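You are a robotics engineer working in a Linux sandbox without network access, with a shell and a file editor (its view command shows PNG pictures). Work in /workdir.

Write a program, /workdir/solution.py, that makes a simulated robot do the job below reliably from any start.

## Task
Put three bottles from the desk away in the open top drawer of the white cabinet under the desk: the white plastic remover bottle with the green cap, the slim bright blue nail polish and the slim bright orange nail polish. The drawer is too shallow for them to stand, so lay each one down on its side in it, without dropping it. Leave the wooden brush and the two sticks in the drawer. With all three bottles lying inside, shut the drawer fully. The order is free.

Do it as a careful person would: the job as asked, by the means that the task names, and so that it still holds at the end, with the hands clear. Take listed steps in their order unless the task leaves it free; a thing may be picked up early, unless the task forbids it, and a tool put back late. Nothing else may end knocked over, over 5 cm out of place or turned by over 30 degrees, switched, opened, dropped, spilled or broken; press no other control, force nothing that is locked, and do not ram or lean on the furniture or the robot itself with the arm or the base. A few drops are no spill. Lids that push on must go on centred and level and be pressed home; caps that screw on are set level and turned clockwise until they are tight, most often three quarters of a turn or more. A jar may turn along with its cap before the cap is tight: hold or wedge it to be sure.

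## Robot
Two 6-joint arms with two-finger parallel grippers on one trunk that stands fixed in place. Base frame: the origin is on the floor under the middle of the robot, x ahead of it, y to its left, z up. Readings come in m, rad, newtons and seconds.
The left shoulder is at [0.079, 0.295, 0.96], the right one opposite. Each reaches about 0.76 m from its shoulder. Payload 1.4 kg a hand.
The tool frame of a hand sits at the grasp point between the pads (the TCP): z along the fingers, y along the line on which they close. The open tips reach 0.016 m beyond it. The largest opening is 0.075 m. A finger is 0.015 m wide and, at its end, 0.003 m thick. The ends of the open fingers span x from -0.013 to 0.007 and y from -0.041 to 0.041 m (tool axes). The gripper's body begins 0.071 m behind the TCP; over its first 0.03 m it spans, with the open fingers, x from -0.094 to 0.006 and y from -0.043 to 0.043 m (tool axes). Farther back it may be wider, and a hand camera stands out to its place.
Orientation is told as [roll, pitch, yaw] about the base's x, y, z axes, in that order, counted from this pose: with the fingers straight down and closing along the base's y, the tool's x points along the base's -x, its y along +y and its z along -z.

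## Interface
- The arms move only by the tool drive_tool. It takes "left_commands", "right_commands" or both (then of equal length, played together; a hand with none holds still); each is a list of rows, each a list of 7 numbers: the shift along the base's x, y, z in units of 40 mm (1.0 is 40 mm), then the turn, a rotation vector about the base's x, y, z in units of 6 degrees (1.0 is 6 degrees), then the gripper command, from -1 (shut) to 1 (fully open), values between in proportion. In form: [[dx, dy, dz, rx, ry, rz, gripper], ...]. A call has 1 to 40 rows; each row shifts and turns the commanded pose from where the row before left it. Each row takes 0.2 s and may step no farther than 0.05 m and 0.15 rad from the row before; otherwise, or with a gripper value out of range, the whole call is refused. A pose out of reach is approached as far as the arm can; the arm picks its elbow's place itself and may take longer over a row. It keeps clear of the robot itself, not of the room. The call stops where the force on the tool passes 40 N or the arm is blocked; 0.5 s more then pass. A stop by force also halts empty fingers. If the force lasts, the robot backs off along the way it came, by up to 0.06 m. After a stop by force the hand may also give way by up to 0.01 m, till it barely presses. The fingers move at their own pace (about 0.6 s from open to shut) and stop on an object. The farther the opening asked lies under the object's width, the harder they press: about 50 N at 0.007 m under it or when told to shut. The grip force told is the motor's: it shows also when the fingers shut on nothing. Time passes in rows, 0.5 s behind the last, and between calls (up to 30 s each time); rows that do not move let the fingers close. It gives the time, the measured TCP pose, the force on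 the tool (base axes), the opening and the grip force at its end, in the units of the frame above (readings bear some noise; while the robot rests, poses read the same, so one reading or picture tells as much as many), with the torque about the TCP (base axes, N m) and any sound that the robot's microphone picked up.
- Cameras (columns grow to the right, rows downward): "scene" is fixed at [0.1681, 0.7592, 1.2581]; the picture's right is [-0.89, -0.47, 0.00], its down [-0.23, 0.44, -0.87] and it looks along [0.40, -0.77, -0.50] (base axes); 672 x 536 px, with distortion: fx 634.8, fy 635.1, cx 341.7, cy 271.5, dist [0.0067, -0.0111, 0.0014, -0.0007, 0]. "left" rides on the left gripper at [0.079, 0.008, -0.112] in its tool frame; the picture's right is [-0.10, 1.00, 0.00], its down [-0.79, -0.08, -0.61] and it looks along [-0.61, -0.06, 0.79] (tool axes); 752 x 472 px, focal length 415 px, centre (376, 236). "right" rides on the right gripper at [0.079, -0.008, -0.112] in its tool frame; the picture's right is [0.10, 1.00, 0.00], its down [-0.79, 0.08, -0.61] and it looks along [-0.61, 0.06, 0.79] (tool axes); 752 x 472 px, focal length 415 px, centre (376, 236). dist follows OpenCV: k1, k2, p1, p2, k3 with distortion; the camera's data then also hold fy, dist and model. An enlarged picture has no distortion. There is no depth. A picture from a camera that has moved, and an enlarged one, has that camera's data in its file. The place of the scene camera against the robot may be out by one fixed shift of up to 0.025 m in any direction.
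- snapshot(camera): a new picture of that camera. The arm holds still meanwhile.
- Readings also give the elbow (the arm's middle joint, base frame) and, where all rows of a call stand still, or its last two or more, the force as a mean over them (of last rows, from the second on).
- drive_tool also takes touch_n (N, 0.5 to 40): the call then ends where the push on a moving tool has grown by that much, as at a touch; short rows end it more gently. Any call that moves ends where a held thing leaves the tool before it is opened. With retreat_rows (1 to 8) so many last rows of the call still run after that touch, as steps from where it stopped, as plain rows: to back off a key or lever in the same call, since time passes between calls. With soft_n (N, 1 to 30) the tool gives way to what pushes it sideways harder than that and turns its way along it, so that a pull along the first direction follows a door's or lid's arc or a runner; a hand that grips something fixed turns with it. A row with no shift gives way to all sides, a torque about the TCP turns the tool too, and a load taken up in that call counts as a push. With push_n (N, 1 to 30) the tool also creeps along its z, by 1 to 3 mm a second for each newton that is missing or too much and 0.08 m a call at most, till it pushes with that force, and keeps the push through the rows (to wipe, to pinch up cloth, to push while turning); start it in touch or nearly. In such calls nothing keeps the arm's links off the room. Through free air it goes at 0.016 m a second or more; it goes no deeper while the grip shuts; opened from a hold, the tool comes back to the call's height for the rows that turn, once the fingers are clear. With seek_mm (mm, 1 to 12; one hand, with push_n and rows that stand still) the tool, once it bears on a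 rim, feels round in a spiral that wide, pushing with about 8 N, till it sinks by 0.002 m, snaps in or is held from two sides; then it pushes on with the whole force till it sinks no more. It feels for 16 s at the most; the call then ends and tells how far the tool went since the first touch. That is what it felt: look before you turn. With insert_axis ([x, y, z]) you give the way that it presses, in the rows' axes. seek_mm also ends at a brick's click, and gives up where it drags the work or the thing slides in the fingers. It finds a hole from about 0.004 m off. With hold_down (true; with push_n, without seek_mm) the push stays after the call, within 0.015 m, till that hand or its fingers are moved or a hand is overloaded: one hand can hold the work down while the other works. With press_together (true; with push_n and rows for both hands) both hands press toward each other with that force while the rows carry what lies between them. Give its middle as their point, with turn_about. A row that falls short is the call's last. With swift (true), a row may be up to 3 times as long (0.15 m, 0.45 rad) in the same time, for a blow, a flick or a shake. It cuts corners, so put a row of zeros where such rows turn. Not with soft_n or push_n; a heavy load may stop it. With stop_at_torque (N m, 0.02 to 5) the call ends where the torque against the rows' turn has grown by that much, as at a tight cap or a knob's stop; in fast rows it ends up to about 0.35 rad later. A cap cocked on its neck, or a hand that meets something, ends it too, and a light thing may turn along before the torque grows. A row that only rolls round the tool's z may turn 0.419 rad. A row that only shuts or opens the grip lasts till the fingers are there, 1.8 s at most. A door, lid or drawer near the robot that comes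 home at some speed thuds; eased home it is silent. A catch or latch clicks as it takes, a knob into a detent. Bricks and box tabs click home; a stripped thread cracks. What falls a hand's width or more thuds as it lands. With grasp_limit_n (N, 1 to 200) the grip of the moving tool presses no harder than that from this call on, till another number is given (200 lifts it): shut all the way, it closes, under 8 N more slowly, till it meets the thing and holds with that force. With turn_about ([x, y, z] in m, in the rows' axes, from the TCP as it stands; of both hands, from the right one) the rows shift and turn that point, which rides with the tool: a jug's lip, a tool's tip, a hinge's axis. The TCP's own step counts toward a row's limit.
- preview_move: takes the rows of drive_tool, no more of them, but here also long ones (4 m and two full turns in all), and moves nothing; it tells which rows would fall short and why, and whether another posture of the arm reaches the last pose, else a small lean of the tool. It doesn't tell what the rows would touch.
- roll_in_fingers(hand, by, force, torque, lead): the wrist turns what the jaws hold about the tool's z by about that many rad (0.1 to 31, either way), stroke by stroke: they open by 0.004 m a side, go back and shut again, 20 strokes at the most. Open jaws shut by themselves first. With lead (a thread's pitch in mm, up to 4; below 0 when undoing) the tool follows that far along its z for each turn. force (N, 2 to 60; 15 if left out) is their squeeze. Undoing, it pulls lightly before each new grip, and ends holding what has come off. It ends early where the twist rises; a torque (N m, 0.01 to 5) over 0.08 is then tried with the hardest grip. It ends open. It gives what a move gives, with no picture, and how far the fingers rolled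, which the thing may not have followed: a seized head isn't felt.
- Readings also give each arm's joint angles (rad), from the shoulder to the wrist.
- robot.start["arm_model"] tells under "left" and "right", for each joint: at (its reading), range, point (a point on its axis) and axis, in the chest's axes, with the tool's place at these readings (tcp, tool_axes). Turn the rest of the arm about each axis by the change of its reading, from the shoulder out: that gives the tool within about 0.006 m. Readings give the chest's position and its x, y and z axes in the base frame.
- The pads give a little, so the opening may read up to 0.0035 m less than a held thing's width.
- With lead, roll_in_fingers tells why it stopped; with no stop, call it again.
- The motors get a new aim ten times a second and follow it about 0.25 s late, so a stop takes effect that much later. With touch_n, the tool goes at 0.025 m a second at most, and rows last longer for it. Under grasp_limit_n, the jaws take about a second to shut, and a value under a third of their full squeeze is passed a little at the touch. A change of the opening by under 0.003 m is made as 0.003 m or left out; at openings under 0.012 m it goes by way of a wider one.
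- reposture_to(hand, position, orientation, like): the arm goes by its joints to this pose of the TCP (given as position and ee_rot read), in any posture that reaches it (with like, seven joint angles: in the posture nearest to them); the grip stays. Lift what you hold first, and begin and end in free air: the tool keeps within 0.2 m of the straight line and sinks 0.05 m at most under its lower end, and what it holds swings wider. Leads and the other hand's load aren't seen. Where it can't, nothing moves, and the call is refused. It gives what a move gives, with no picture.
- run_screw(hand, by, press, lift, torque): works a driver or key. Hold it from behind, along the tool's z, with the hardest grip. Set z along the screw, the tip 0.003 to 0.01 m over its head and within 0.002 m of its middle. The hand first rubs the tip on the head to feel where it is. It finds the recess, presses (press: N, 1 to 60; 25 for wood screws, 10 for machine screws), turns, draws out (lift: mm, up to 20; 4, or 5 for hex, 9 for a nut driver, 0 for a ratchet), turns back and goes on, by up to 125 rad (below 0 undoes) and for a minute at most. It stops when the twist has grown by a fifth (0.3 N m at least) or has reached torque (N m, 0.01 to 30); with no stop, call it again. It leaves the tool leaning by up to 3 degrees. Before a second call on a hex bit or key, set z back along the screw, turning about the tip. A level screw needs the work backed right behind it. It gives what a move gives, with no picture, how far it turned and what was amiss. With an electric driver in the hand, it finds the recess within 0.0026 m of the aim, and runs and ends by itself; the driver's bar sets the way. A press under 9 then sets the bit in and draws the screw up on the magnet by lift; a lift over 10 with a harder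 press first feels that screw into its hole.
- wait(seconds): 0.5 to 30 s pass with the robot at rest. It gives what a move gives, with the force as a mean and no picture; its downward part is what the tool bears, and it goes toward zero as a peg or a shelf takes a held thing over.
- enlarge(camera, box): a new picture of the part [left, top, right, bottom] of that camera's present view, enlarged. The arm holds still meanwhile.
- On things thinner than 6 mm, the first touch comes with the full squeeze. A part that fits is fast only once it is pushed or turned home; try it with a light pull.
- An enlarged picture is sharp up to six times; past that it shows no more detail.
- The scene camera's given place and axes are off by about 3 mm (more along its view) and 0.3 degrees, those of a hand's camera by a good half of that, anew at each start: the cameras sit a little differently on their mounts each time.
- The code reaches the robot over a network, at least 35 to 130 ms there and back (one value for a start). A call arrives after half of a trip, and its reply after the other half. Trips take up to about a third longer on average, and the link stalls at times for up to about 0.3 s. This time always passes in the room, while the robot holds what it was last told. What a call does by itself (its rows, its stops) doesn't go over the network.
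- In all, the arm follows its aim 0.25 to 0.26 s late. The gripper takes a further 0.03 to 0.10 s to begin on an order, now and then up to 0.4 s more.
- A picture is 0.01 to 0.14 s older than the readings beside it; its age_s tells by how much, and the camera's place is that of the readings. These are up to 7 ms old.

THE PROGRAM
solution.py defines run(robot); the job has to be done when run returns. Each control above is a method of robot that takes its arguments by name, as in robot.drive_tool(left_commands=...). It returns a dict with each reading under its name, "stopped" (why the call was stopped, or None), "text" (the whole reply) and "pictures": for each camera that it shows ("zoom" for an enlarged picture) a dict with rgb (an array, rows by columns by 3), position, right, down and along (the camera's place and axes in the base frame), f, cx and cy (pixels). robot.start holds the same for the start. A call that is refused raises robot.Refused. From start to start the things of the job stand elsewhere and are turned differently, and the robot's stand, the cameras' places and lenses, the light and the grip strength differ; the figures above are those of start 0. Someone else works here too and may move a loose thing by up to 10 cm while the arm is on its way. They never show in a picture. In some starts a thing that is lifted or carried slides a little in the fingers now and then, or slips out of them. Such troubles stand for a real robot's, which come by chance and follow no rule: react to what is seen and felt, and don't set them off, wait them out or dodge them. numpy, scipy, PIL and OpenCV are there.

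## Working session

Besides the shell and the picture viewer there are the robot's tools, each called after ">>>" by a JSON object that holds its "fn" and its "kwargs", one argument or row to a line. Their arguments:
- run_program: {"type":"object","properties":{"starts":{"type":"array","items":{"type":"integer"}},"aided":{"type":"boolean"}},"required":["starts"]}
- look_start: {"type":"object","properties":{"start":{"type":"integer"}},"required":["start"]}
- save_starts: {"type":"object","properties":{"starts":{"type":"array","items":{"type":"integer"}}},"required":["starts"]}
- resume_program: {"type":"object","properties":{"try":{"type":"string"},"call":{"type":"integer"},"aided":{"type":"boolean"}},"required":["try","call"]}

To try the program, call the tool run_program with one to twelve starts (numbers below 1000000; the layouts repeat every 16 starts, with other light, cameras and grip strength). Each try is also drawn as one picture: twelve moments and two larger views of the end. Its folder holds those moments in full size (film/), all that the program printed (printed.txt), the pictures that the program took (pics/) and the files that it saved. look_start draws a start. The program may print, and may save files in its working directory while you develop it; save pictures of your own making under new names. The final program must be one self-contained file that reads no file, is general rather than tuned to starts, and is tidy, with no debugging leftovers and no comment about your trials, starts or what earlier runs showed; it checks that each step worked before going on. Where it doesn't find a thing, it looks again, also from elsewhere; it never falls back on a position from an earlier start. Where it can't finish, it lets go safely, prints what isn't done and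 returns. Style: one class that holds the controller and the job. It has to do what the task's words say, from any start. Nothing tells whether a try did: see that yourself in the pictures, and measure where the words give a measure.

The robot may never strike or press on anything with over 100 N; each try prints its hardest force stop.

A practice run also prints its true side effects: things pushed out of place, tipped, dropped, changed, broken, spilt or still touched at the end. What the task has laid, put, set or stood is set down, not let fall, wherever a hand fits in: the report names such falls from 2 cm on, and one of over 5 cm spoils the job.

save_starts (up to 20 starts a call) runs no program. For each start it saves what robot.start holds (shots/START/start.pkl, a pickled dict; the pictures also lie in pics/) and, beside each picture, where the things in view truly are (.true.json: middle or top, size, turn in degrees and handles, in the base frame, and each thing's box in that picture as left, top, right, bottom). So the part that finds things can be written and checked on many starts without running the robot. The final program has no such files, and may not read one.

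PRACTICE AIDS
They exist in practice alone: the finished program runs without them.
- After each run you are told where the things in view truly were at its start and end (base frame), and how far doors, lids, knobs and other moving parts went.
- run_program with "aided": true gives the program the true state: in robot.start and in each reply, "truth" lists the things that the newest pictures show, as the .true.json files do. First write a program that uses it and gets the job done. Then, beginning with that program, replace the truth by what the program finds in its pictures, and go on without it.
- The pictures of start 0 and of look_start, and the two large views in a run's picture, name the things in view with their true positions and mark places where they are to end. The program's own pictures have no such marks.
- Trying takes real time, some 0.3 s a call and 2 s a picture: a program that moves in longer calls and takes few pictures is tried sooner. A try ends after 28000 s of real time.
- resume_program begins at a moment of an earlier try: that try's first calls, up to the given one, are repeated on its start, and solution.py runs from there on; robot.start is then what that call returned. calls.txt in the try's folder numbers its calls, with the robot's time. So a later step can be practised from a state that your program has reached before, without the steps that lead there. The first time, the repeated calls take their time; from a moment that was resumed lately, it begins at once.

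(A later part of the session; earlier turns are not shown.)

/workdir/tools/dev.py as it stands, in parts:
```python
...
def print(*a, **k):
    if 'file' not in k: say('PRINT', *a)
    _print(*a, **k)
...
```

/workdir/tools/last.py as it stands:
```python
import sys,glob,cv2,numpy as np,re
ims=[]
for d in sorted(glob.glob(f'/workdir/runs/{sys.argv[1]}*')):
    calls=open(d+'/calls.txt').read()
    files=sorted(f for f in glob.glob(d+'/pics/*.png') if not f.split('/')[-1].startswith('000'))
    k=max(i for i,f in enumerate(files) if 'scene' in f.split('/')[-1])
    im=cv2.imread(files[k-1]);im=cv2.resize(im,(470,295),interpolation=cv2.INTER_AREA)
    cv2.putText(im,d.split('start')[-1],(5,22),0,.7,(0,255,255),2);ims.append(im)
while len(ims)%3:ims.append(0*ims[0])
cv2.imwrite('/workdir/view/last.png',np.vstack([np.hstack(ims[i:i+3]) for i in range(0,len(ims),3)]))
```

>>> {"fn": "run_program", "kwargs": {
  "starts": [434803,410456,221003,639756,198672,252641,271698,150919]
}}

```text
start 434803: the program ran to its end; ended at 420 s after 124 calls; force stops 0; side effects: none; picture: runs/031_start434803/film.png
truly, at the start (base frame, m): tangerine nail polish middle [0.58, 0.085, 0.769], turned -90.0 degrees; top pedestal drawer inside top [0.543, 0.07, 0.49], turned -90.0 degrees; cobalt nail polish middle [0.63, 0.02, 0.769], turned -90.0 degrees; polish remover bottle middle [0.644, 0.157, 0.806], turned 76.0 degrees; top pedestal drawer middle [0.483, 0.07, 0.503], slid to 0.3 (shut 0.0, open 0.455); tangerine nail polish brush cap middle [0.58, 0.085, 0.783], turned -90.0 degrees; lid middle [0.644, 0.157, 0.867], turned 76.0 degrees; cobalt nail polish brush cap middle [0.63, 0.02, 0.783], turned -90.0 degrees
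truly, at the end (base frame, m): top pedestal drawer middle [0.783, 0.07, 0.503], slid to -0.0 (shut 0.0, open 0.455); top chest drawer middle [0.1, -0.742, 0.81], slid to -0.0 (shut 0.0, open 0.343)
truly, parts that move: top pedestal drawer slides from 0 (shut) to 455 (open) mm: 300 at the start, -0 to 300 on the way, -0 at the end; top chest drawer slides from 0 (shut) to 343 (open) mm: -0 at the start, -0 to -0 on the way, -0 at the end; magnifier lens turns from 0 (shut) to 80 (open) degrees: 0 at the start, 0 to 0 on the way, 0 at the end; shaker switch turns from -11 (shut) to 11 (open) degrees: -11 at the start, -11 to -11 on the way, -11 at the end; middle pedestal drawer slides from 0 (shut) to 455 (open) mm: 0 at the start, 0 to 0 on the way, 0 at the end

start 410456: the program ran to its end; ended at 415 s after 116 calls; force stops 0; side effects: none; picture: runs/031_start410456/film.png
truly, at the start (base frame, m): tangerine nail polish middle [0.58, 0.035, 0.769], turned -90.0 degrees; top pedestal drawer inside top [0.543, 0.02, 0.49], turned -90.0 degrees; cobalt nail polish middle [0.63, -0.03, 0.769], turned -90.0 degrees; polish remover bottle middle [0.716, 0.129, 0.806], turned -134.0 degrees; top pedestal drawer middle [0.483, 0.02, 0.503], slid to 0.3 (shut 0.0, open 0.455); tangerine nail polish brush cap middle [0.58, 0.035, 0.783], turned -90.0 degrees; cobalt nail polish brush cap middle [0.63, -0.03, 0.783], turned -90.0 degrees
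truly, at the end (base frame, m): top pedestal drawer middle [0.783, 0.02, 0.503], slid to -0.0 (shut 0.0, open 0.455)
truly, parts that move: top pedestal drawer slides from 0 (shut) to 455 (open) mm: 300 at the start, -0 to 300 on the way, -0 at the end; magnifier lens turns from 0 (shut) to 80 (open) degrees: 0 at the start, 0 to 0 on the way, 0 at the end; shaker switch turns from -11 (shut) to 11 (open) degrees: -11 at the start, -11 to -11 on the way, -11 at the end; middle pedestal drawer slides from 0 (shut) to 455 (open) mm: 0 at the start, 0 to 0 on the way, 0 at the end; dryer switch turns from -11 (shut) to 11 (open) degrees: -11 at the start, -11 to -11 on the way, -11 at the end; dryer fan turns from 0 (shut) to 360 (open) degrees: 0 at the start, 0 to 0 on the way, 0 at the end

start 221003: the program ran to its end; ended at 429 s after 125 calls; force stops 0; side effects: none; picture: runs/031_start221003/film.png
truly, at the start (base frame, m): tangerine nail polish middle [0.63, 0.085, 0.769], turned -90.0 degrees; top pedestal drawer inside top [0.593, 0.07, 0.49], turned -90.0 degrees; cobalt nail polish middle [0.68, 0.02, 0.769], turned -90.0 degrees; polish remover bottle middle [0.745, 0.222, 0.806], turned 92.0 degrees; top pedestal drawer middle [0.533, 0.07, 0.503], slid to 0.3 (shut 0.0, open 0.455); tangerine nail polish brush cap middle [0.63, 0.085, 0.783], turned -90.0 degrees; lid middle [0.745, 0.222, 0.867], turned 92.0 degrees; cobalt nail polish brush cap middle [0.68, 0.02, 0.783], turned -90.0 degrees
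truly, at the end (base frame, m): top pedestal drawer middle [0.833, 0.07, 0.503], slid to -0.0 (shut 0.0, open 0.455); top chest drawer middle [0.15, -0.742, 0.81], slid to -0.0 (shut 0.0, open 0.343)
truly, parts that move: top pedestal drawer slides from 0 (shut) to 455 (open) mm: 300 at the start, -0 to 300 on the way, -0 at the end; top chest drawer slides from 0 (shut) to 343 (open) mm: -0 at the start, -0 to -0 on the way, -0 at the end; magnifier lens turns from 0 (shut) to 80 (open) degrees: 0 at the start, 0 to 0 on the way, 0 at the end; shaker switch turns from -11 (shut) to 11 (open) degrees: -11 at the start, -11 to -11 on the way, -11 at the end; middle pedestal drawer slides from 0 (shut) to 455 (open) mm: 0 at the start, 0 to 0 on the way, 0 at the end

start 639756: the program ran to its end; ended at 411 s after 125 calls; force stops 1, the hardest at 40 N; side effects: none; picture: runs/031_start639756/film.png
truly, at the start (base frame, m): tangerine nail polish middle [0.63, 0.185, 0.769], turned -90.0 degrees; top pedestal drawer inside top [0.593, 0.17, 0.49], turned -90.0 degrees; cobalt nail polish middle [0.68, 0.12, 0.769], turned -90.0 degrees; polish remover bottle middle [0.71, 0.326, 0.806], turned 71.0 degrees; top pedestal drawer middle [0.533, 0.17, 0.503], slid to 0.3 (shut 0.0, open 0.455); tangerine nail polish brush cap middle [0.63, 0.185, 0.783], turned -90.0 degrees; lid middle [0.71, 0.326, 0.867], turned 71.0 degrees; cobalt nail polish brush cap middle [0.68, 0.12, 0.783], turned -90.0 degrees
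truly, at the end (base frame, m): top pedestal drawer middle [0.833, 0.17, 0.503], slid to -0.0 (shut 0.0, open 0.455); top chest drawer middle [0.15, -0.642, 0.81], slid to -0.0 (shut 0.0, open 0.343)
truly, parts that move: top pedestal drawer slides from 0 (shut) to 455 (open) mm: 300 at the start, -0 to 300 on the way, -0 at the end; middle pedestal drawer slides from 0 (shut) to 455 (open) mm: 0 at the start, 0 to 0 on the way, 0 at the end; magnifier lens turns from 0 (shut) to 80 (open) degrees: 0 at the start, 0 to 0 on the way, 0 at the end; shaker switch turns from -11 (shut) to 11 (open) degrees: -11 at the start, -11 to -11 on the way, -11 at the end; dryer switch turns from -11 (shut) to 11 (open) degrees: -11 at the start, -11 to -11 on the way, -11 at the end; dryer fan turns from 0 (shut) to 360 (open) degrees: 0 at the start, 0 to 0 on the way, 0 at the end; top chest drawer slides from 0 (shut) to 343 (open) mm: -0 at the start, -0 to -0 on the way, -0 at the end

start 198672: the program ran to its end; ended at 410 s after 121 calls; force stops 0; side effects: none; picture: runs/031_start198672/film.png
truly, at the start (base frame, m): tangerine nail polish middle [0.58, 0.135, 0.769], turned -90.0 degrees; top pedestal drawer inside top [0.543, 0.12, 0.49], turned -90.0 degrees; cobalt nail polish middle [0.63, 0.07, 0.769], turned -90.0 degrees; polish remover bottle middle [0.664, 0.224, 0.806], turned -57.0 degrees; top pedestal drawer middle [0.483, 0.12, 0.503], slid to 0.3 (shut 0.0, open 0.455); tangerine nail polish brush cap middle [0.58, 0.135, 0.783], turned -90.0 degrees; lid middle [0.664, 0.224, 0.867], turned -57.0 degrees; cobalt nail polish brush cap middle [0.63, 0.07, 0.783], turned -90.0 degrees
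truly, at the end (base frame, m): top pedestal drawer middle [0.783, 0.12, 0.503], slid to -0.0 (shut 0.0, open 0.455); top chest drawer middle [0.1, -0.692, 0.81], slid to -0.0 (shut 0.0, open 0.343)
truly, parts that move: top pedestal drawer slides from 0 (shut) to 455 (open) mm: 300 at the start, -0 to 300 on the way, -0 at the end; top chest drawer slides from 0 (shut) to 343 (open) mm: -0 at the start, -0 to -0 on the way, -0 at the end; middle pedestal drawer slides from 0 (shut) to 455 (open) mm: 0 at the start, 0 to 0 on the way, 0 at the end; magnifier lens turns from 0 (shut) to 80 (open) degrees: 0 at the start, 0 to 0 on the way, 0 at the end; shaker switch turns from -11 (shut) to 11 (open) degrees: -11 at the start, -11 to -11 on the way, -11 at the end

start 252641: the program ran to its end; ended at 421 s after 125 calls; force stops 0; side effects: none; picture: runs/031_start252641/film.png
truly, at the start (base frame, m): tangerine nail polish middle [0.63, 0.085, 0.769], turned -90.0 degrees; top pedestal drawer inside top [0.593, 0.07, 0.49], turned -90.0 degrees; cobalt nail polish middle [0.68, 0.02, 0.769], turned -90.0 degrees; polish remover bottle middle [0.694, 0.183, 0.806], turned 9.0 degrees; top pedestal drawer middle [0.533, 0.07, 0.503], slid to 0.3 (shut 0.0, open 0.455); tangerine nail polish brush cap middle [0.63, 0.085, 0.783], turned -90.0 degrees; lid middle [0.694, 0.183, 0.867], turned 9.0 degrees; cobalt nail polish brush cap middle [0.68, 0.02, 0.783], turned -90.0 degrees
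truly, at the end (base frame, m): top pedestal drawer middle [0.833, 0.07, 0.503], slid to -0.0 (shut 0.0, open 0.455); top chest drawer middle [0.15, -0.742, 0.81], slid to -0.0 (shut 0.0, open 0.343)
truly, parts that move: top pedestal drawer slides from 0 (shut) to 455 (open) mm: 300 at the start, 0 to 300 on the way, -0 at the end; top chest drawer slides from 0 (shut) to 343 (open) mm: -0 at the start, -0 to -0 on the way, -0 at the end; magnifier lens turns from 0 (shut) to 80 (open) degrees: 0 at the start, 0 to 0 on the way, 0 at the end; shaker switch turns from -11 (shut) to 11 (open) degrees: -11 at the start, -11 to -11 on the way, -11 at the end; middle pedestal drawer slides from 0 (shut) to 455 (open) mm: 0 at the start, 0 to 0 on the way, 0 at the end; dryer switch turns from -11 (shut) to 11 (open) degrees: -11 at the start, -11 to -11 on the way, -11 at the end

start 271698: the program ran to its end; ended at 391 s after 109 calls; force stops 0; side effects: none; picture: runs/031_start271698/film.png
truly, at the start (base frame, m): tangerine nail polish middle [0.63, -0.015, 0.769], turned -90.0 degrees; top pedestal drawer inside top [0.593, -0.03, 0.49], turned -90.0 degrees; cobalt nail polish middle [0.68, -0.08, 0.769], turned -90.0 degrees; polish remover bottle middle [0.628, 0.066, 0.806], turned -27.0 degrees; top pedestal drawer middle [0.533, -0.03, 0.503], slid to 0.3 (shut 0.0, open 0.455); tangerine nail polish brush cap middle [0.63, -0.015, 0.783], turned -90.0 degrees; lid middle [0.628, 0.066, 0.867], turned -27.0 degrees; cobalt nail polish brush cap middle [0.68, -0.08, 0.783], turned -90.0 degrees
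truly, at the end (base frame, m): tangerine nail polish middle [0.719, -0.138, 0.503], turned -2.0 degrees; cobalt nail polish middle [0.706, -0.026, 0.503], turned -160.0 degrees; polish remover bottle middle [0.892, -0.079, 0.514], turned -155.0 degrees; top pedestal drawer middle [0.833, -0.03, 0.503], slid to -0.0 (shut 0.0, open 0.455)
truly, parts that move: top pedestal drawer slides from 0 (shut) to 455 (open) mm: 300 at the start, -0 to 300 on the way, -0 at the end; middle pedestal drawer slides from 0 (shut) to 455 (open) mm: 0 at the start, 0 to 0 on the way, 0 at the end; magnifier lens turns from 0 (shut) to 80 (open) degrees: 0 at the start, 0 to 0 on the way, 0 at the end

start 150919: the program ran to its end; ended at 420 s after 124 calls; force stops 0; side effects: none; picture: runs/031_start150919/film.png
truly, at the start (base frame, m): tangerine nail polish middle [0.63, 0.085, 0.769], turned -90.0 degrees; top pedestal drawer inside top [0.593, 0.07, 0.49], turned -90.0 degrees; cobalt nail polish middle [0.68, 0.02, 0.769], turned -90.0 degrees; polish remover bottle middle [0.689, 0.295, 0.806], turned 89.0 degrees; top pedestal drawer middle [0.533, 0.07, 0.503], slid to 0.3 (shut 0.0, open 0.455); tangerine nail polish brush cap middle [0.63, 0.085, 0.783], turned -90.0 degrees; cobalt nail polish brush cap middle [0.68, 0.02, 0.783], turned -90.0 degrees; lid middle [0.689, 0.295, 0.867], turned 89.0 degrees
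truly, at the end (base frame, m): top pedestal drawer middle [0.833, 0.07, 0.503], slid to -0.0 (shut 0.0, open 0.455); top chest drawer middle [0.15, -0.742, 0.81], slid to -0.0 (shut 0.0, open 0.343)
truly, parts that move: top pedestal drawer slides from 0 (shut) to 455 (open) mm: 300 at the start, -0 to 300 on the way, -0 at the end; magnifier lens turns from 0 (shut) to 80 (open) degrees: 0 at the start, 0 to 0 on the way, 0 at the end; shaker switch turns from -11 (shut) to 11 (open) degrees: -11 at the start, -11 to -11 on the way, -11 at the end; dryer switch turns from -11 (shut) to 11 (open) degrees: -11 at the start, -11 to -11 on the way, -11 at the end; middle pedestal drawer slides from 0 (shut) to 455 (open) mm: 0 at the start, 0 to 0 on the way, 0 at the end; top chest drawer slides from 0 (shut) to 343 (open) mm: -0 at the start, -0 to -0 on the way, -0 at the end
```

```bash
cd /workdir; export OMP_NUM_THREADS=1 OPENBLAS_NUM_THREADS=1; cat runs/031_*/printed.txt; tail -22 runs/031_start639756/calls.txt; grep -n -i "stop\|force" runs/031_start639756/calls.txt; python tools/last.py 031
```

```text
104 349.6 s drive_tool
105 349.6 s snapshot
106 351.2 s snapshot
107 367.6 s drive_tool
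108 372.8 s drive_tool
109 374.2 s drive_tool
110 374.3 s snapshot
111 376.8 s drive_tool
112 379.2 s drive_tool
113 381.6 s drive_tool
114 384.1 s drive_tool
115 386.5 s drive_tool
116 388.5 s drive_tool
117 390.3 s drive_tool
118 391.9 s drive_tool
119 393.6 s drive_tool
120 395.0 s drive_tool
121 396.4 s drive_tool
122 399.2 s drive_tool
123 404.4 s drive_tool
124 404.5 s snapshot
125 411.0 s drive_tool
```

View /workdir/view/last.png

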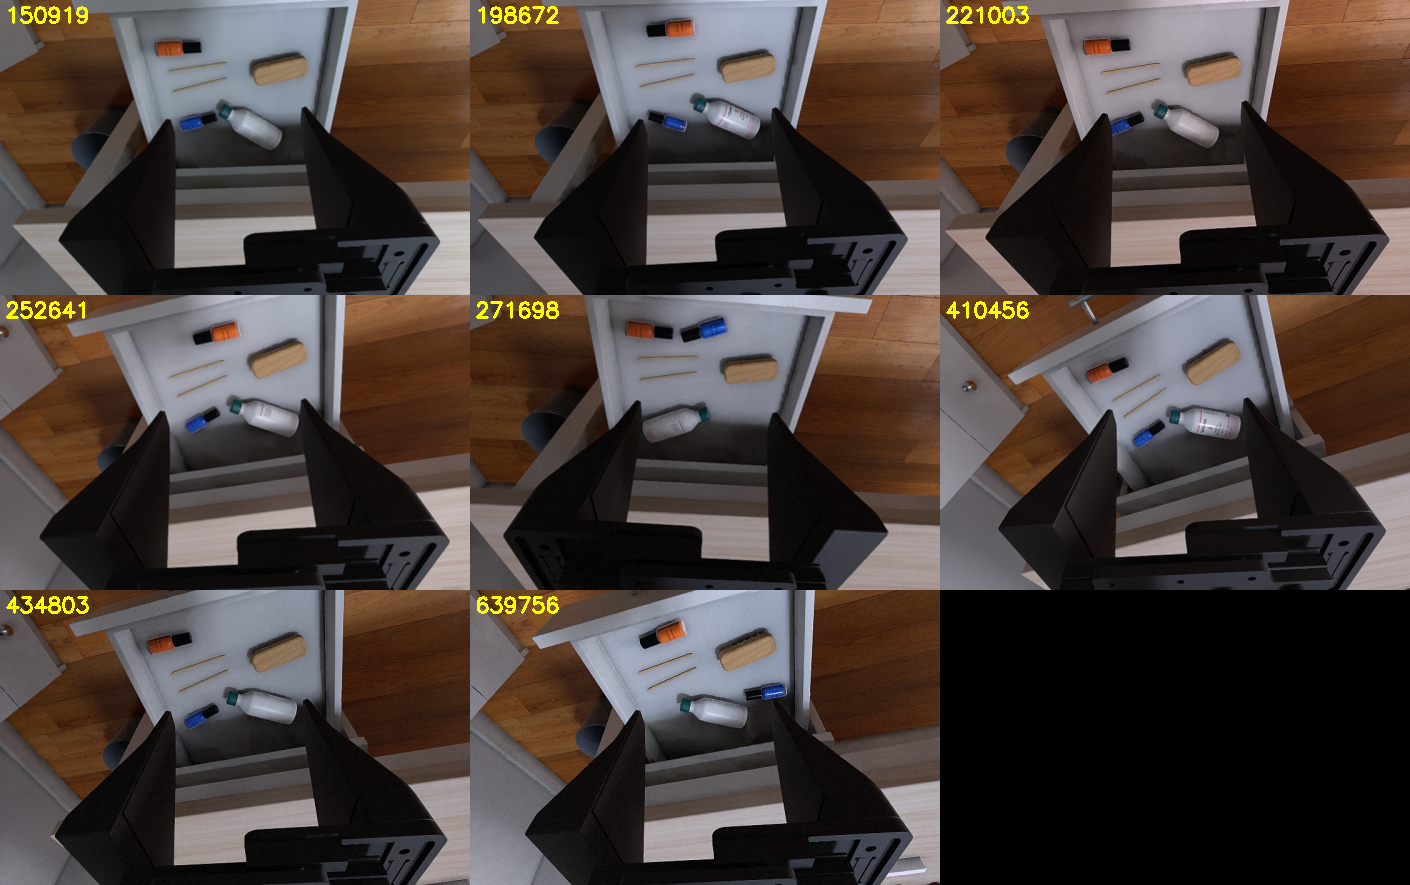

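```bash
cd /workdir; for d in runs/030_start*; do echo "${d##*start}: $(awk '/PUSH_DRAWER/{p=1} p' $d/log.txt | grep '^   #' | sed -E 's/.* at \[ *([-0-9.]+) .* F \[([-0-9.]+), ([-0-9.]+), ([-0-9.]+)\](.*)/\1 \2 \3 \4 \5/' | awk '$1>-30 {printf "%.0f:%.0f/%.0f%s ", $1, -$2, sqrt($2*$2+$3*$3+$4*$4), ($0~/click/?"c":"")}')"; done; grep -l "stopped" runs/02[3-9]*/log.txt runs/030*/log.txt
```

```text
105: -27:6/7 -15:12/15c 
109: -26:8/9 -8:6/6c -8:20/24 
141009: -14:4/6c -14:8/12 -13:8/9 -13:10/13 -13:11/16 
245280: -29:6/7 -10:1/1c -10:7/9 -9:7/9 -10:11/14 
604120: -26:3/4c -20:8/12 -20:8/11 -19:10/13 
622514: -16:2/2c -13:11/14 
669110: -29:6/8 -11:2/2c -11:11/15 
672463: -23:4/5 -14:13/17c 
76074: -28:6/7 -14:8/11c -14:20/25 
878220: -18:3/3c -14:7/9 -14:14/17 
runs/023_start320002/log.txt
runs/023_start54/log.txt
```

```bash
cd /workdir; cat > solution.py <<'E'
def run(robot):
    s = robot.start
    print({k: v for k, v in s.items() if k in ("stopped", "heard", "clock") or "ft_force" in k or "position" in k})
E
python - <<'E'
t=[float(l.split()[1]) for l in open('/workdir/runs/031_start639756/calls.txt')]
n=[l.split()[3] for l in open('/workdir/runs/031_start639756/calls.txt')]
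print(' '.join(f'{i+2}:{b-a:.1f}{k[0] if k!="drive_tool" else ""}' for i,(a,b,k) in enumerate(zip(t,t[1:],n[1:]))))
E
```

```text
2:3.9 3:0.1s 4:5.1 5:0.2s 6:1.8s 7:27.5 8:0.1s 9:10.3 10:0.1s 11:9.4 12:1.4 13:0.1s 14:8.9 15:1.6 16:3.5 17:1.1w 18:1.8 19:9.4 20:1.4 21:0.1s 22:5.9 23:1.8 24:1.4 25:1.4 26:1.5 27:1.4 28:1.2 29:1.0 30:1.2 31:3.2 32:5.0 33:0.1s 34:1.3s 35:23.5 36:0.1s 37:7.6 38:0.1s 39:7.4 40:0.1s 41:8.6 42:1.6 43:3.9 44:1.1w 45:1.8 46:1.5 47:9.7 48:3.5 49:0.1s 50:6.4 51:1.8 52:1.5 53:1.4 54:1.4 55:1.4 56:1.4 57:1.3 58:1.0 59:1.0 60:3.2 61:1.5 62:5.2 63:0.1s 64:1.3s 65:16.1 66:0.1s 67:5.3 68:0.1s 69:4.9 70:0.1s 71:5.0 72:1.4 73:1.4 74:1.5 75:1.4 76:1.7 77:1.4 78:1.4 79:1.5 80:1.4 81:1.4 82:3.5 83:1.1w 84:1.8 85:1.5 86:9.4 87:2.0 88:1.4 89:0.1s 90:5.7 91:1.9 92:1.4 93:1.4 94:2.1 95:1.9 96:2.2 97:1.4 98:1.4 99:1.7 100:1.0 101:1.3 102:3.2 103:1.4 104:6.4 105:0.0s 106:1.6s 107:16.4 108:5.2 109:1.4 110:0.1s 111:2.5 112:2.4 113:2.4 114:2.5 115:2.4 116:2.0 117:1.8 118:1.6 119:1.7 120:1.4 121:1.4 122:2.8 123:5.2 124:0.1s 125:6.5
```

>>> {"fn": "resume_program", "kwargs": {
  "try": "031_start639756",
  "call": 121
}}

```text
start 639756: the program ran to its end; ended at 396 s after 0 calls; force stops 1, the hardest at 40 N; side effects: none; picture: runs/032_start639756/film.png
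truly, at the start (base frame, m): tangerine nail polish middle [0.63, 0.185, 0.769], turned -90.0 degrees; top pedestal drawer inside top [0.593, 0.17, 0.49], turned -90.0 degrees; cobalt nail polish middle [0.68, 0.12, 0.769], turned -90.0 degrees; polish remover bottle middle [0.71, 0.326, 0.806], turned 71.0 degrees; top pedestal drawer middle [0.533, 0.17, 0.503], slid to 0.3 (shut 0.0, open 0.455); tangerine nail polish brush cap middle [0.63, 0.185, 0.783], turned -90.0 degrees; lid middle [0.71, 0.326, 0.867], turned 71.0 degrees; cobalt nail polish brush cap middle [0.68, 0.12, 0.783], turned -90.0 degrees
truly, at the end (base frame, m): tangerine nail polish middle [0.704, 0.129, 0.503], turned -173.0 degrees; polish remover bottle middle [0.885, 0.166, 0.514], turned -31.0 degrees; top pedestal drawer middle [0.833, 0.17, 0.503], slid to -0.0 (shut 0.0, open 0.455); tangerine nail polish brush cap middle [0.706, 0.115, 0.503], turned -173.0 degrees; nail brush middle [0.766, 0.25, 0.507], turned -80.0 degrees; orangewood stick middle [0.761, 0.1, 0.492], turned -84.0 degrees; orangewood stick middle [0.796, 0.1, 0.492], turned -78.0 degrees; middle pedestal drawer middle [0.829, 0.17, 0.348], slid to 0.0 (shut 0.0, open 0.455); soak bowl middle [0.92, 0.16, 0.765], turned -90.0 degrees; top chest drawer middle [0.15, -0.642, 0.81], slid to -0.0 (shut 0.0, open 0.343); water jug middle [0.9, 0.0, 0.812], turned -90.0 degrees
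truly, parts that move: top pedestal drawer slides from 0 (shut) to 455 (open) mm: 300 at the start, -0 to 300 on the way, -0 at the end; middle pedestal drawer slides from 0 (shut) to 455 (open) mm: 0 at the start, 0 to 0 on the way, 0 at the end; shaker switch turns from -11 (shut) to 11 (open) degrees: -11 at the start, -11 to -11 on the way, -11 at the end; dryer switch turns from -11 (shut) to 11 (open) degrees: -11 at the start, -11 to -11 on the way, -11 at the end; top chest drawer slides from 0 (shut) to 343 (open) mm: -0 at the start, -0 to -0 on the way, -0 at the end
{'stopped': 'stopped in row 4 (left hand): the force on the tool passed its limit at 40 N (the readings are from after the stop); the commanded pose is now the measured one', 'clock': 396.4, 'left_position': [0.6094, 0.1679, 0.5795], 'left_ft_force': [0.5, -0.6, -0.8], 'right_position': [0.2263, -0.3005, 0.9974], 'right_ft_force': [0.4, -0.7, 0.4], 'chest position': [0.0002, -0.0, 0.9597], 'heard': 'click'}
```

```bash
cd /workdir; cp /tmp/final_b.py solution.py; cmp solution.py job.py && echo restored
```

```text
restored
```

```bash
cd /workdir; cmp solution.py /tmp/final_b.py && echo final; wc -l solution.py
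```

```text
final
1715 solution.py
```

>>> {"fn": "run_program", "kwargs": {
  "starts": [807994,101998,274549,775647,412877,567796,728742,745721]
}}

```text
start 807994: the program ran to its end; ended at 378 s after 117 calls; force stops 0; side effects: none; picture: runs/033_start807994/film.png
truly, at the start (base frame, m): tangerine nail polish middle [0.63, -0.015, 0.769], turned -90.0 degrees; top pedestal drawer inside top [0.593, -0.03, 0.49], turned -90.0 degrees; cobalt nail polish middle [0.68, -0.08, 0.769], turned -90.0 degrees; polish remover bottle middle [0.714, 0.043, 0.806], turned -76.0 degrees; top pedestal drawer middle [0.533, -0.03, 0.503], slid to 0.3 (shut 0.0, open 0.455); tangerine nail polish brush cap middle [0.63, -0.015, 0.783], turned -90.0 degrees; cobalt nail polish brush cap middle [0.68, -0.08, 0.783], turned -90.0 degrees
truly, at the end (base frame, m): tangerine nail polish middle [0.715, -0.139, 0.503], turned 0.0 degrees; cobalt nail polish middle [0.878, -0.129, 0.503], turned 13.0 degrees; polish remover bottle middle [0.858, 0.003, 0.514], turned -167.0 degrees; top pedestal drawer middle [0.833, -0.03, 0.503], slid to -0.0 (shut 0.0, open 0.455)
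truly, parts that move: top pedestal drawer slides from 0 (shut) to 455 (open) mm: 300 at the start, -0 to 300 on the way, -0 at the end; magnifier lens turns from 0 (shut) to 80 (open) degrees: 0 at the start, 0 to 0 on the way, 0 at the end; middle pedestal drawer slides from 0 (shut) to 455 (open) mm: 0 at the start, 0 to 0 on the way, 0 at the end

start 101998: the program ran to its end; ended at 385 s after 119 calls; force stops 0; side effects: none; picture: runs/033_start101998/film.png
truly, at the start (base frame, m): tangerine nail polish middle [0.63, -0.015, 0.769], turned -90.0 degrees; top pedestal drawer inside top [0.593, -0.03, 0.49], turned -90.0 degrees; cobalt nail polish middle [0.68, -0.08, 0.769], turned -90.0 degrees; polish remover bottle middle [0.6, 0.12, 0.806], turned 174.0 degrees; top pedestal drawer middle [0.533, -0.03, 0.503], slid to 0.3 (shut 0.0, open 0.455); lid middle [0.6, 0.12, 0.867], turned 174.0 degrees; tangerine nail polish brush cap middle [0.63, -0.015, 0.783], turned -90.0 degrees; cobalt nail polish brush cap middle [0.68, -0.08, 0.783], turned -90.0 degrees
truly, at the end (base frame, m): polish remover bottle middle [0.869, -0.096, 0.514], turned -159.0 degrees; top pedestal drawer middle [0.833, -0.03, 0.503], slid to -0.0 (shut 0.0, open 0.455)
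truly, parts that move: top pedestal drawer slides from 0 (shut) to 455 (open) mm: 300 at the start, -0 to 300 on the way, -0 at the end; middle pedestal drawer slides from 0 (shut) to 455 (open) mm: 0 at the start, 0 to 0 on the way, 0 at the end; magnifier lens turns from 0 (shut) to 80 (open) degrees: 0 at the start, 0 to 0 on the way, 0 at the end; shaker switch turns from -11 (shut) to 11 (open) degrees: -11 at the start, -11 to -11 on the way, -11 at the end

start 274549: the program ran to its end; ended at 393 s after 126 calls; force stops 0; side effects: none; picture: runs/033_start274549/film.png
truly, at the start (base frame, m): tangerine nail polish middle [0.506, -0.315, 0.769], turned -135.0 degrees; top pedestal drawer inside top [0.469, -0.299, 0.49], turned -135.0 degrees; cobalt nail polish middle [0.495, -0.396, 0.769], turned -135.0 degrees; polish remover bottle middle [0.585, -0.276, 0.806], turned 124.0 degrees; top pedestal drawer middle [0.426, -0.256, 0.503], slid to 0.3 (shut 0.0, open 0.455); cobalt nail polish brush cap middle [0.495, -0.396, 0.783], turned -135.0 degrees; tangerine nail polish brush cap middle [0.506, -0.315, 0.783], turned -135.0 degrees; lid middle [0.585, -0.276, 0.867], turned 124.0 degrees; water jug middle [0.566, -0.636, 0.812], turned -135.0 degrees; magnifier lens middle [0.598, -0.774, 0.89], turned to 0.0 degrees (shut 0.0, open 80.0); soak bowl middle [0.693, -0.537, 0.765], turned -135.0 degrees
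truly, at the end (base frame, m): tangerine nail polish middle [0.476, -0.465, 0.503], turned -50.0 degrees; cobalt nail polish middle [0.727, -0.477, 0.503], turned 135.0 degrees; top pedestal drawer middle [0.638, -0.469, 0.503], slid to -0.0 (shut 0.0, open 0.455)
truly, parts that move: top pedestal drawer slides from 0 (shut) to 455 (open) mm: 300 at the start, 0 to 300 on the way, -0 at the end; magnifier lens turns from 0 (shut) to 80 (open) degrees: 0 at the start, 0 to 0 on the way, 0 at the end; middle pedestal drawer slides from 0 (shut) to 455 (open) mm: 0 at the start, 0 to 0 on the way, 0 at the end; shaker switch turns from -11 (shut) to 11 (open) degrees: -11 at the start, -11 to -11 on the way, -11 at the end

start 775647: the program ran to its end; ended at 418 s after 125 calls; force stops 0; side effects: none; picture: runs/033_start775647/film.png
truly, at the start (base frame, m): tangerine nail polish middle [0.68, 0.035, 0.769], turned -90.0 degrees; top pedestal drawer inside top [0.643, 0.02, 0.49], turned -90.0 degrees; cobalt nail polish middle [0.73, -0.03, 0.769], turned -90.0 degrees; polish remover bottle middle [0.741, 0.124, 0.806], turned -160.0 degrees; top pedestal drawer middle [0.583, 0.02, 0.503], slid to 0.3 (shut 0.0, open 0.455); tangerine nail polish brush cap middle [0.68, 0.035, 0.783], turned -90.0 degrees; lid middle [0.741, 0.124, 0.867], turned -160.0 degrees
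truly, at the end (base frame, m): tangerine nail polish middle [0.771, -0.088, 0.503], turned 2.0 degrees; cobalt nail polish middle [0.771, 0.023, 0.503], turned -166.0 degrees; polish remover bottle middle [0.914, 0.023, 0.514], turned -3.0 degrees; top pedestal drawer middle [0.883, 0.02, 0.503], slid to -0.0 (shut 0.0, open 0.455)
truly, parts that move: top pedestal drawer slides from 0 (shut) to 455 (open) mm: 300 at the start, 0 to 300 on the way, -0 at the end; magnifier lens turns from 0 (shut) to 80 (open) degrees: 0 at the start, 0 to 0 on the way, 0 at the end; shaker switch turns from -11 (shut) to 11 (open) degrees: -11 at the start, -11 to -11 on the way, -11 at the end; middle pedestal drawer slides from 0 (shut) to 455 (open) mm: 0 at the start, 0 to 0 on the way, 0 at the end; dryer switch turns from -11 (shut) to 11 (open) degrees: -11 at the start, -11 to -11 on the way, -11 at the end; dryer fan turns from 0 (shut) to 360 (open) degrees: 0 at the start, 0 to 0 on the way, 0 at the end

start 412877: the program ran to its end; ended at 406 s after 128 calls; force stops 0; side effects: none; picture: runs/033_start412877/film.png
truly, at the start (base frame, m): tangerine nail polish middle [0.68, 0.085, 0.769], turned -90.0 degrees; top pedestal drawer inside top [0.643, 0.07, 0.49], turned -90.0 degrees; cobalt nail polish middle [0.73, 0.02, 0.769], turned -90.0 degrees; polish remover bottle middle [0.757, 0.298, 0.806], turned 133.0 degrees; top pedestal drawer middle [0.583, 0.07, 0.503], slid to 0.3 (shut 0.0, open 0.455); tangerine nail polish brush cap middle [0.68, 0.085, 0.783], turned -90.0 degrees
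truly, at the end (base frame, m): top pedestal drawer middle [0.883, 0.07, 0.503], slid to -0.0 (shut 0.0, open 0.455); top chest drawer middle [0.2, -0.742, 0.81], slid to -0.0 (shut 0.0, open 0.343)
truly, parts that move: top pedestal drawer slides from 0 (shut) to 455 (open) mm: 300 at the start, -0 to 300 on the way, -0 at the end; middle pedestal drawer slides from 0 (shut) to 455 (open) mm: 0 at the start, 0 to 0 on the way, 0 at the end; magnifier lens turns from 0 (shut) to 80 (open) degrees: 0 at the start, 0 to 0 on the way, 0 at the end; top chest drawer slides from 0 (shut) to 343 (open) mm: -0 at the start, -0 to -0 on the way, -0 at the end

start 567796: the program ran to its end; ended at 413 s after 138 calls; force stops 0; side effects: none; picture: runs/033_start567796/film.png
truly, at the start (base frame, m): tangerine nail polish middle [0.68, 0.035, 0.769], turned -90.0 degrees; top pedestal drawer inside top [0.643, 0.02, 0.49], turned -90.0 degrees; cobalt nail polish middle [0.73, -0.03, 0.769], turned -90.0 degrees; polish remover bottle middle [0.79, 0.092, 0.806], turned 143.0 degrees; top pedestal drawer middle [0.583, 0.02, 0.503], slid to 0.3 (shut 0.0, open 0.455); tangerine nail polish brush cap middle [0.68, 0.035, 0.783], turned -90.0 degrees
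truly, at the end (base frame, m): top pedestal drawer middle [0.883, 0.02, 0.503], slid to -0.0 (shut 0.0, open 0.455)
truly, parts that move: top pedestal drawer slides from 0 (shut) to 455 (open) mm: 300 at the start, -0 to 300 on the way, -0 at the end; magnifier lens turns from 0 (shut) to 80 (open) degrees: 0 at the start, 0 to 0 on the way, 0 at the end; shaker switch turns from -11 (shut) to 11 (open) degrees: -11 at the start, -11 to -11 on the way, -11 at the end; middle pedestal drawer slides from 0 (shut) to 455 (open) mm: 0 at the start, 0 to 0 on the way, 0 at the end; dryer switch turns from -11 (shut) to 11 (open) degrees: -11 at the start, -11 to -11 on the way, -11 at the end; dryer fan turns from 0 (shut) to 360 (open) degrees: 0 at the start, 0 to 0 on the way, 0 at the end

start 728742: the program ran to its end; ended at 369 s after 117 calls; force stops 0; side effects: none; picture: runs/033_start728742/film.png
truly, at the start (base frame, m): tangerine nail polish middle [0.63, -0.015, 0.769], turned -90.0 degrees; top pedestal drawer inside top [0.593, -0.03, 0.49], turned -90.0 degrees; cobalt nail polish middle [0.68, -0.08, 0.769], turned -90.0 degrees; polish remover bottle middle [0.773, -0.019, 0.806], turned -86.0 degrees; top pedestal drawer middle [0.533, -0.03, 0.503], slid to 0.3 (shut 0.0, open 0.455); tangerine nail polish brush cap middle [0.63, -0.015, 0.783], turned -90.0 degrees; cobalt nail polish brush cap middle [0.68, -0.08, 0.783], turned -90.0 degrees
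truly, at the end (base frame, m): tangerine nail polish middle [0.704, -0.142, 0.503], turned -4.0 degrees; polish remover bottle middle [0.88, -0.1, 0.514], turned 31.0 degrees; top pedestal drawer middle [0.833, -0.03, 0.503], slid to -0.0 (shut 0.0, open 0.455)
truly, parts that move: top pedestal drawer slides from 0 (shut) to 455 (open) mm: 300 at the start, 0 to 300 on the way, -0 at the end; magnifier lens turns from 0 (shut) to 80 (open) degrees: 0 at the start, 0 to 0 on the way, 0 at the end; shaker switch turns from -11 (shut) to 11 (open) degrees: -11 at the start, -11 to -11 on the way, -11 at the end; dryer switch turns from -11 (shut) to 11 (open) degrees: -11 at the start, -11 to -11 on the way, -11 at the end; shaker cup slides from -8 (shut) to 8 (open) mm: 0 at the start, 0 to 0 on the way, 0 at the end; middle pedestal drawer slides from 0 (shut) to 455 (open) mm: 0 at the start, 0 to 0 on the way, 0 at the end

start 745721: the program ran to its end; ended at 384 s after 125 calls; force stops 0; side effects: none; picture: runs/033_start745721/film.png
truly, at the start (base frame, m): tangerine nail polish middle [0.63, 0.085, 0.769], turned -90.0 degrees; top pedestal drawer inside top [0.593, 0.07, 0.49], turned -90.0 degrees; cobalt nail polish middle [0.68, 0.02, 0.769], turned -90.0 degrees; polish remover bottle middle [0.801, 0.108, 0.806], turned -106.0 degrees; top pedestal drawer middle [0.533, 0.07, 0.503], slid to 0.3 (shut 0.0, open 0.455); tangerine nail polish brush cap middle [0.63, 0.085, 0.783], turned -90.0 degrees; cobalt nail polish brush cap middle [0.68, 0.02, 0.783], turned -90.0 degrees
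truly, at the end (base frame, m): top pedestal drawer middle [0.833, 0.07, 0.503], slid to -0.0 (shut 0.0, open 0.455); top chest drawer middle [0.15, -0.742, 0.81], slid to -0.0 (shut 0.0, open 0.343)
truly, parts that move: top pedestal drawer slides from 0 (shut) to 455 (open) mm: 300 at the start, -0 to 300 on the way, -0 at the end; magnifier lens turns from 0 (shut) to 80 (open) degrees: 0 at the start, 0 to 0 on the way, 0 at the end; middle pedestal drawer slides from 0 (shut) to 455 (open) mm: 0 at the start, 0 to 0 on the way, 0 at the end; dryer switch turns from -11 (shut) to 11 (open) degrees: -11 at the start, -11 to -11 on the way, -11 at the end; dryer fan turns from 0 (shut) to 360 (open) degrees: 0 at the start, 0 to 0 on the way, 0 at the end; shaker cup slides from -8 (shut) to 8 (open) mm: 0 at the start, 0 to 0 on the way, 0 at the end; top chest drawer slides from 0 (shut) to 343 (open) mm: -0 at the start, -0 to -0 on the way, -0 at the end
```

```bash
cd /workdir; cmp solution.py /tmp/final_b.py && cmp solution.py runs/033_start745721/solution.py && echo final; export OMP_NUM_THREADS=1 OPENBLAS_NUM_THREADS=1; cat runs/033_*/printed.txt; python tools/last.py 033
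```

```text
final
```

View /workdir/view/last.png

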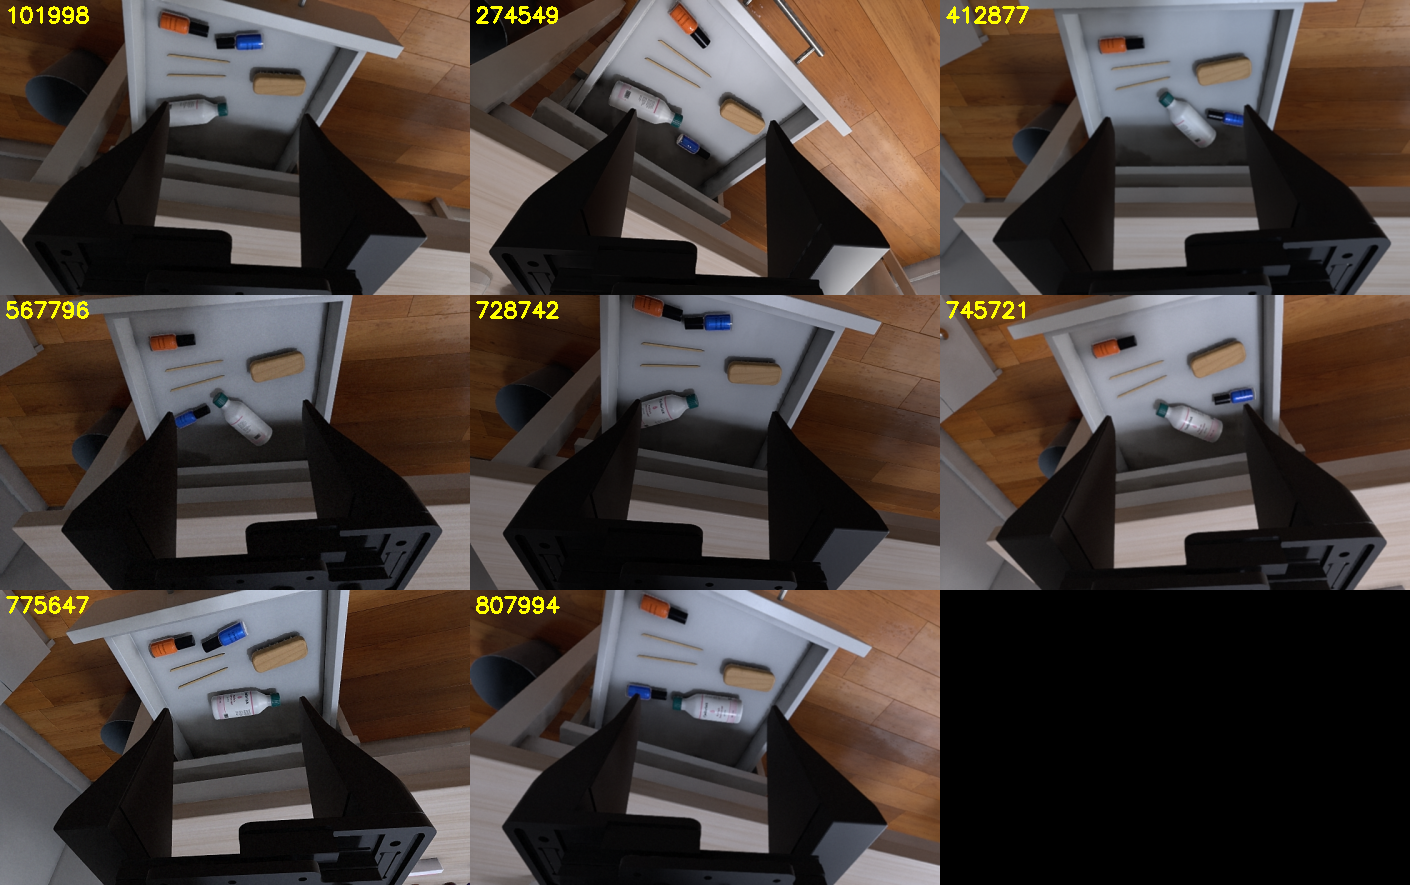

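View /workdir/runs/033_start745721/film.png

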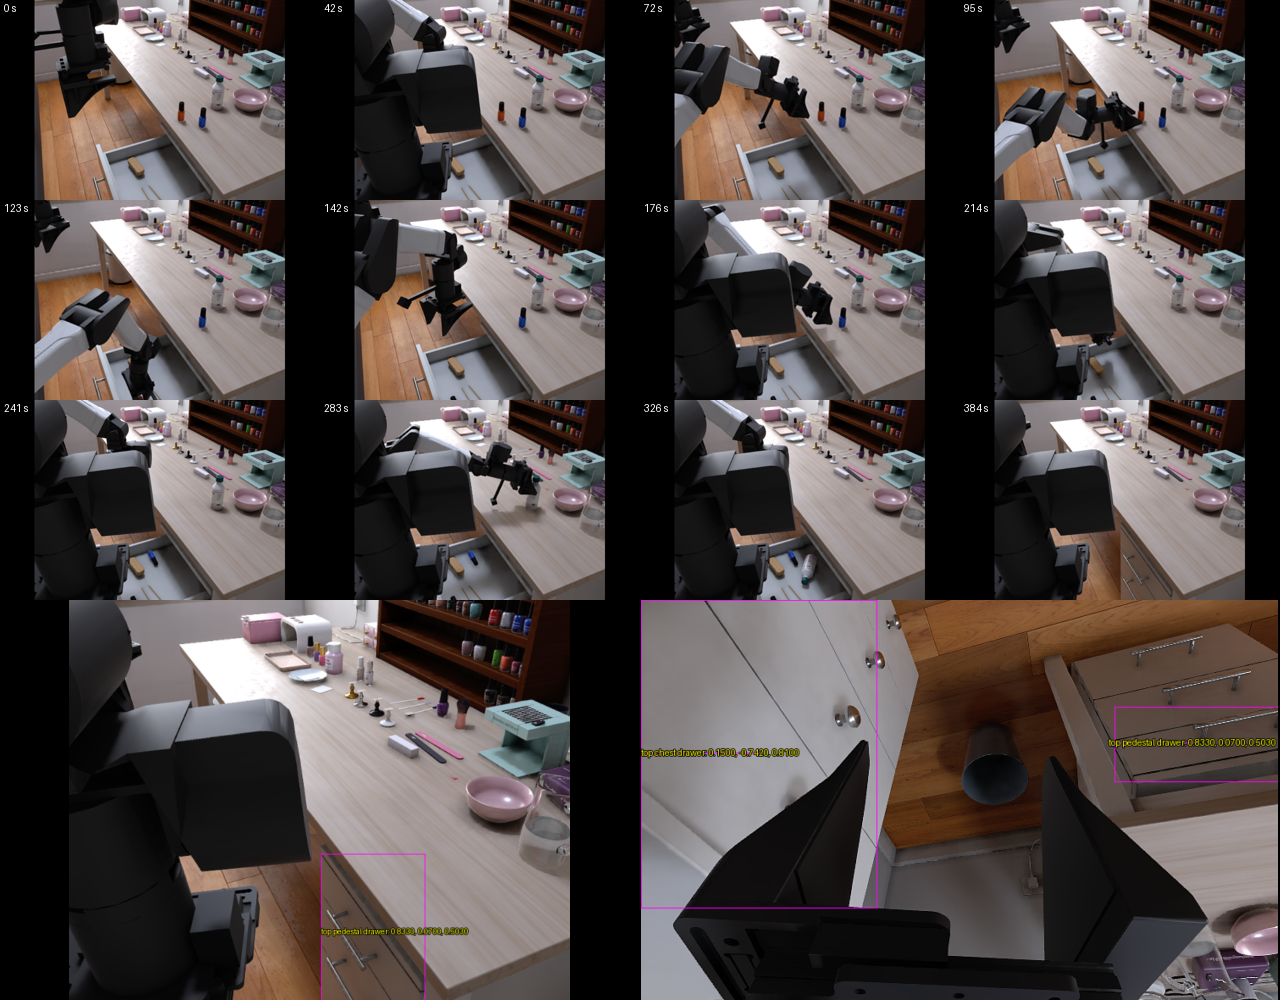

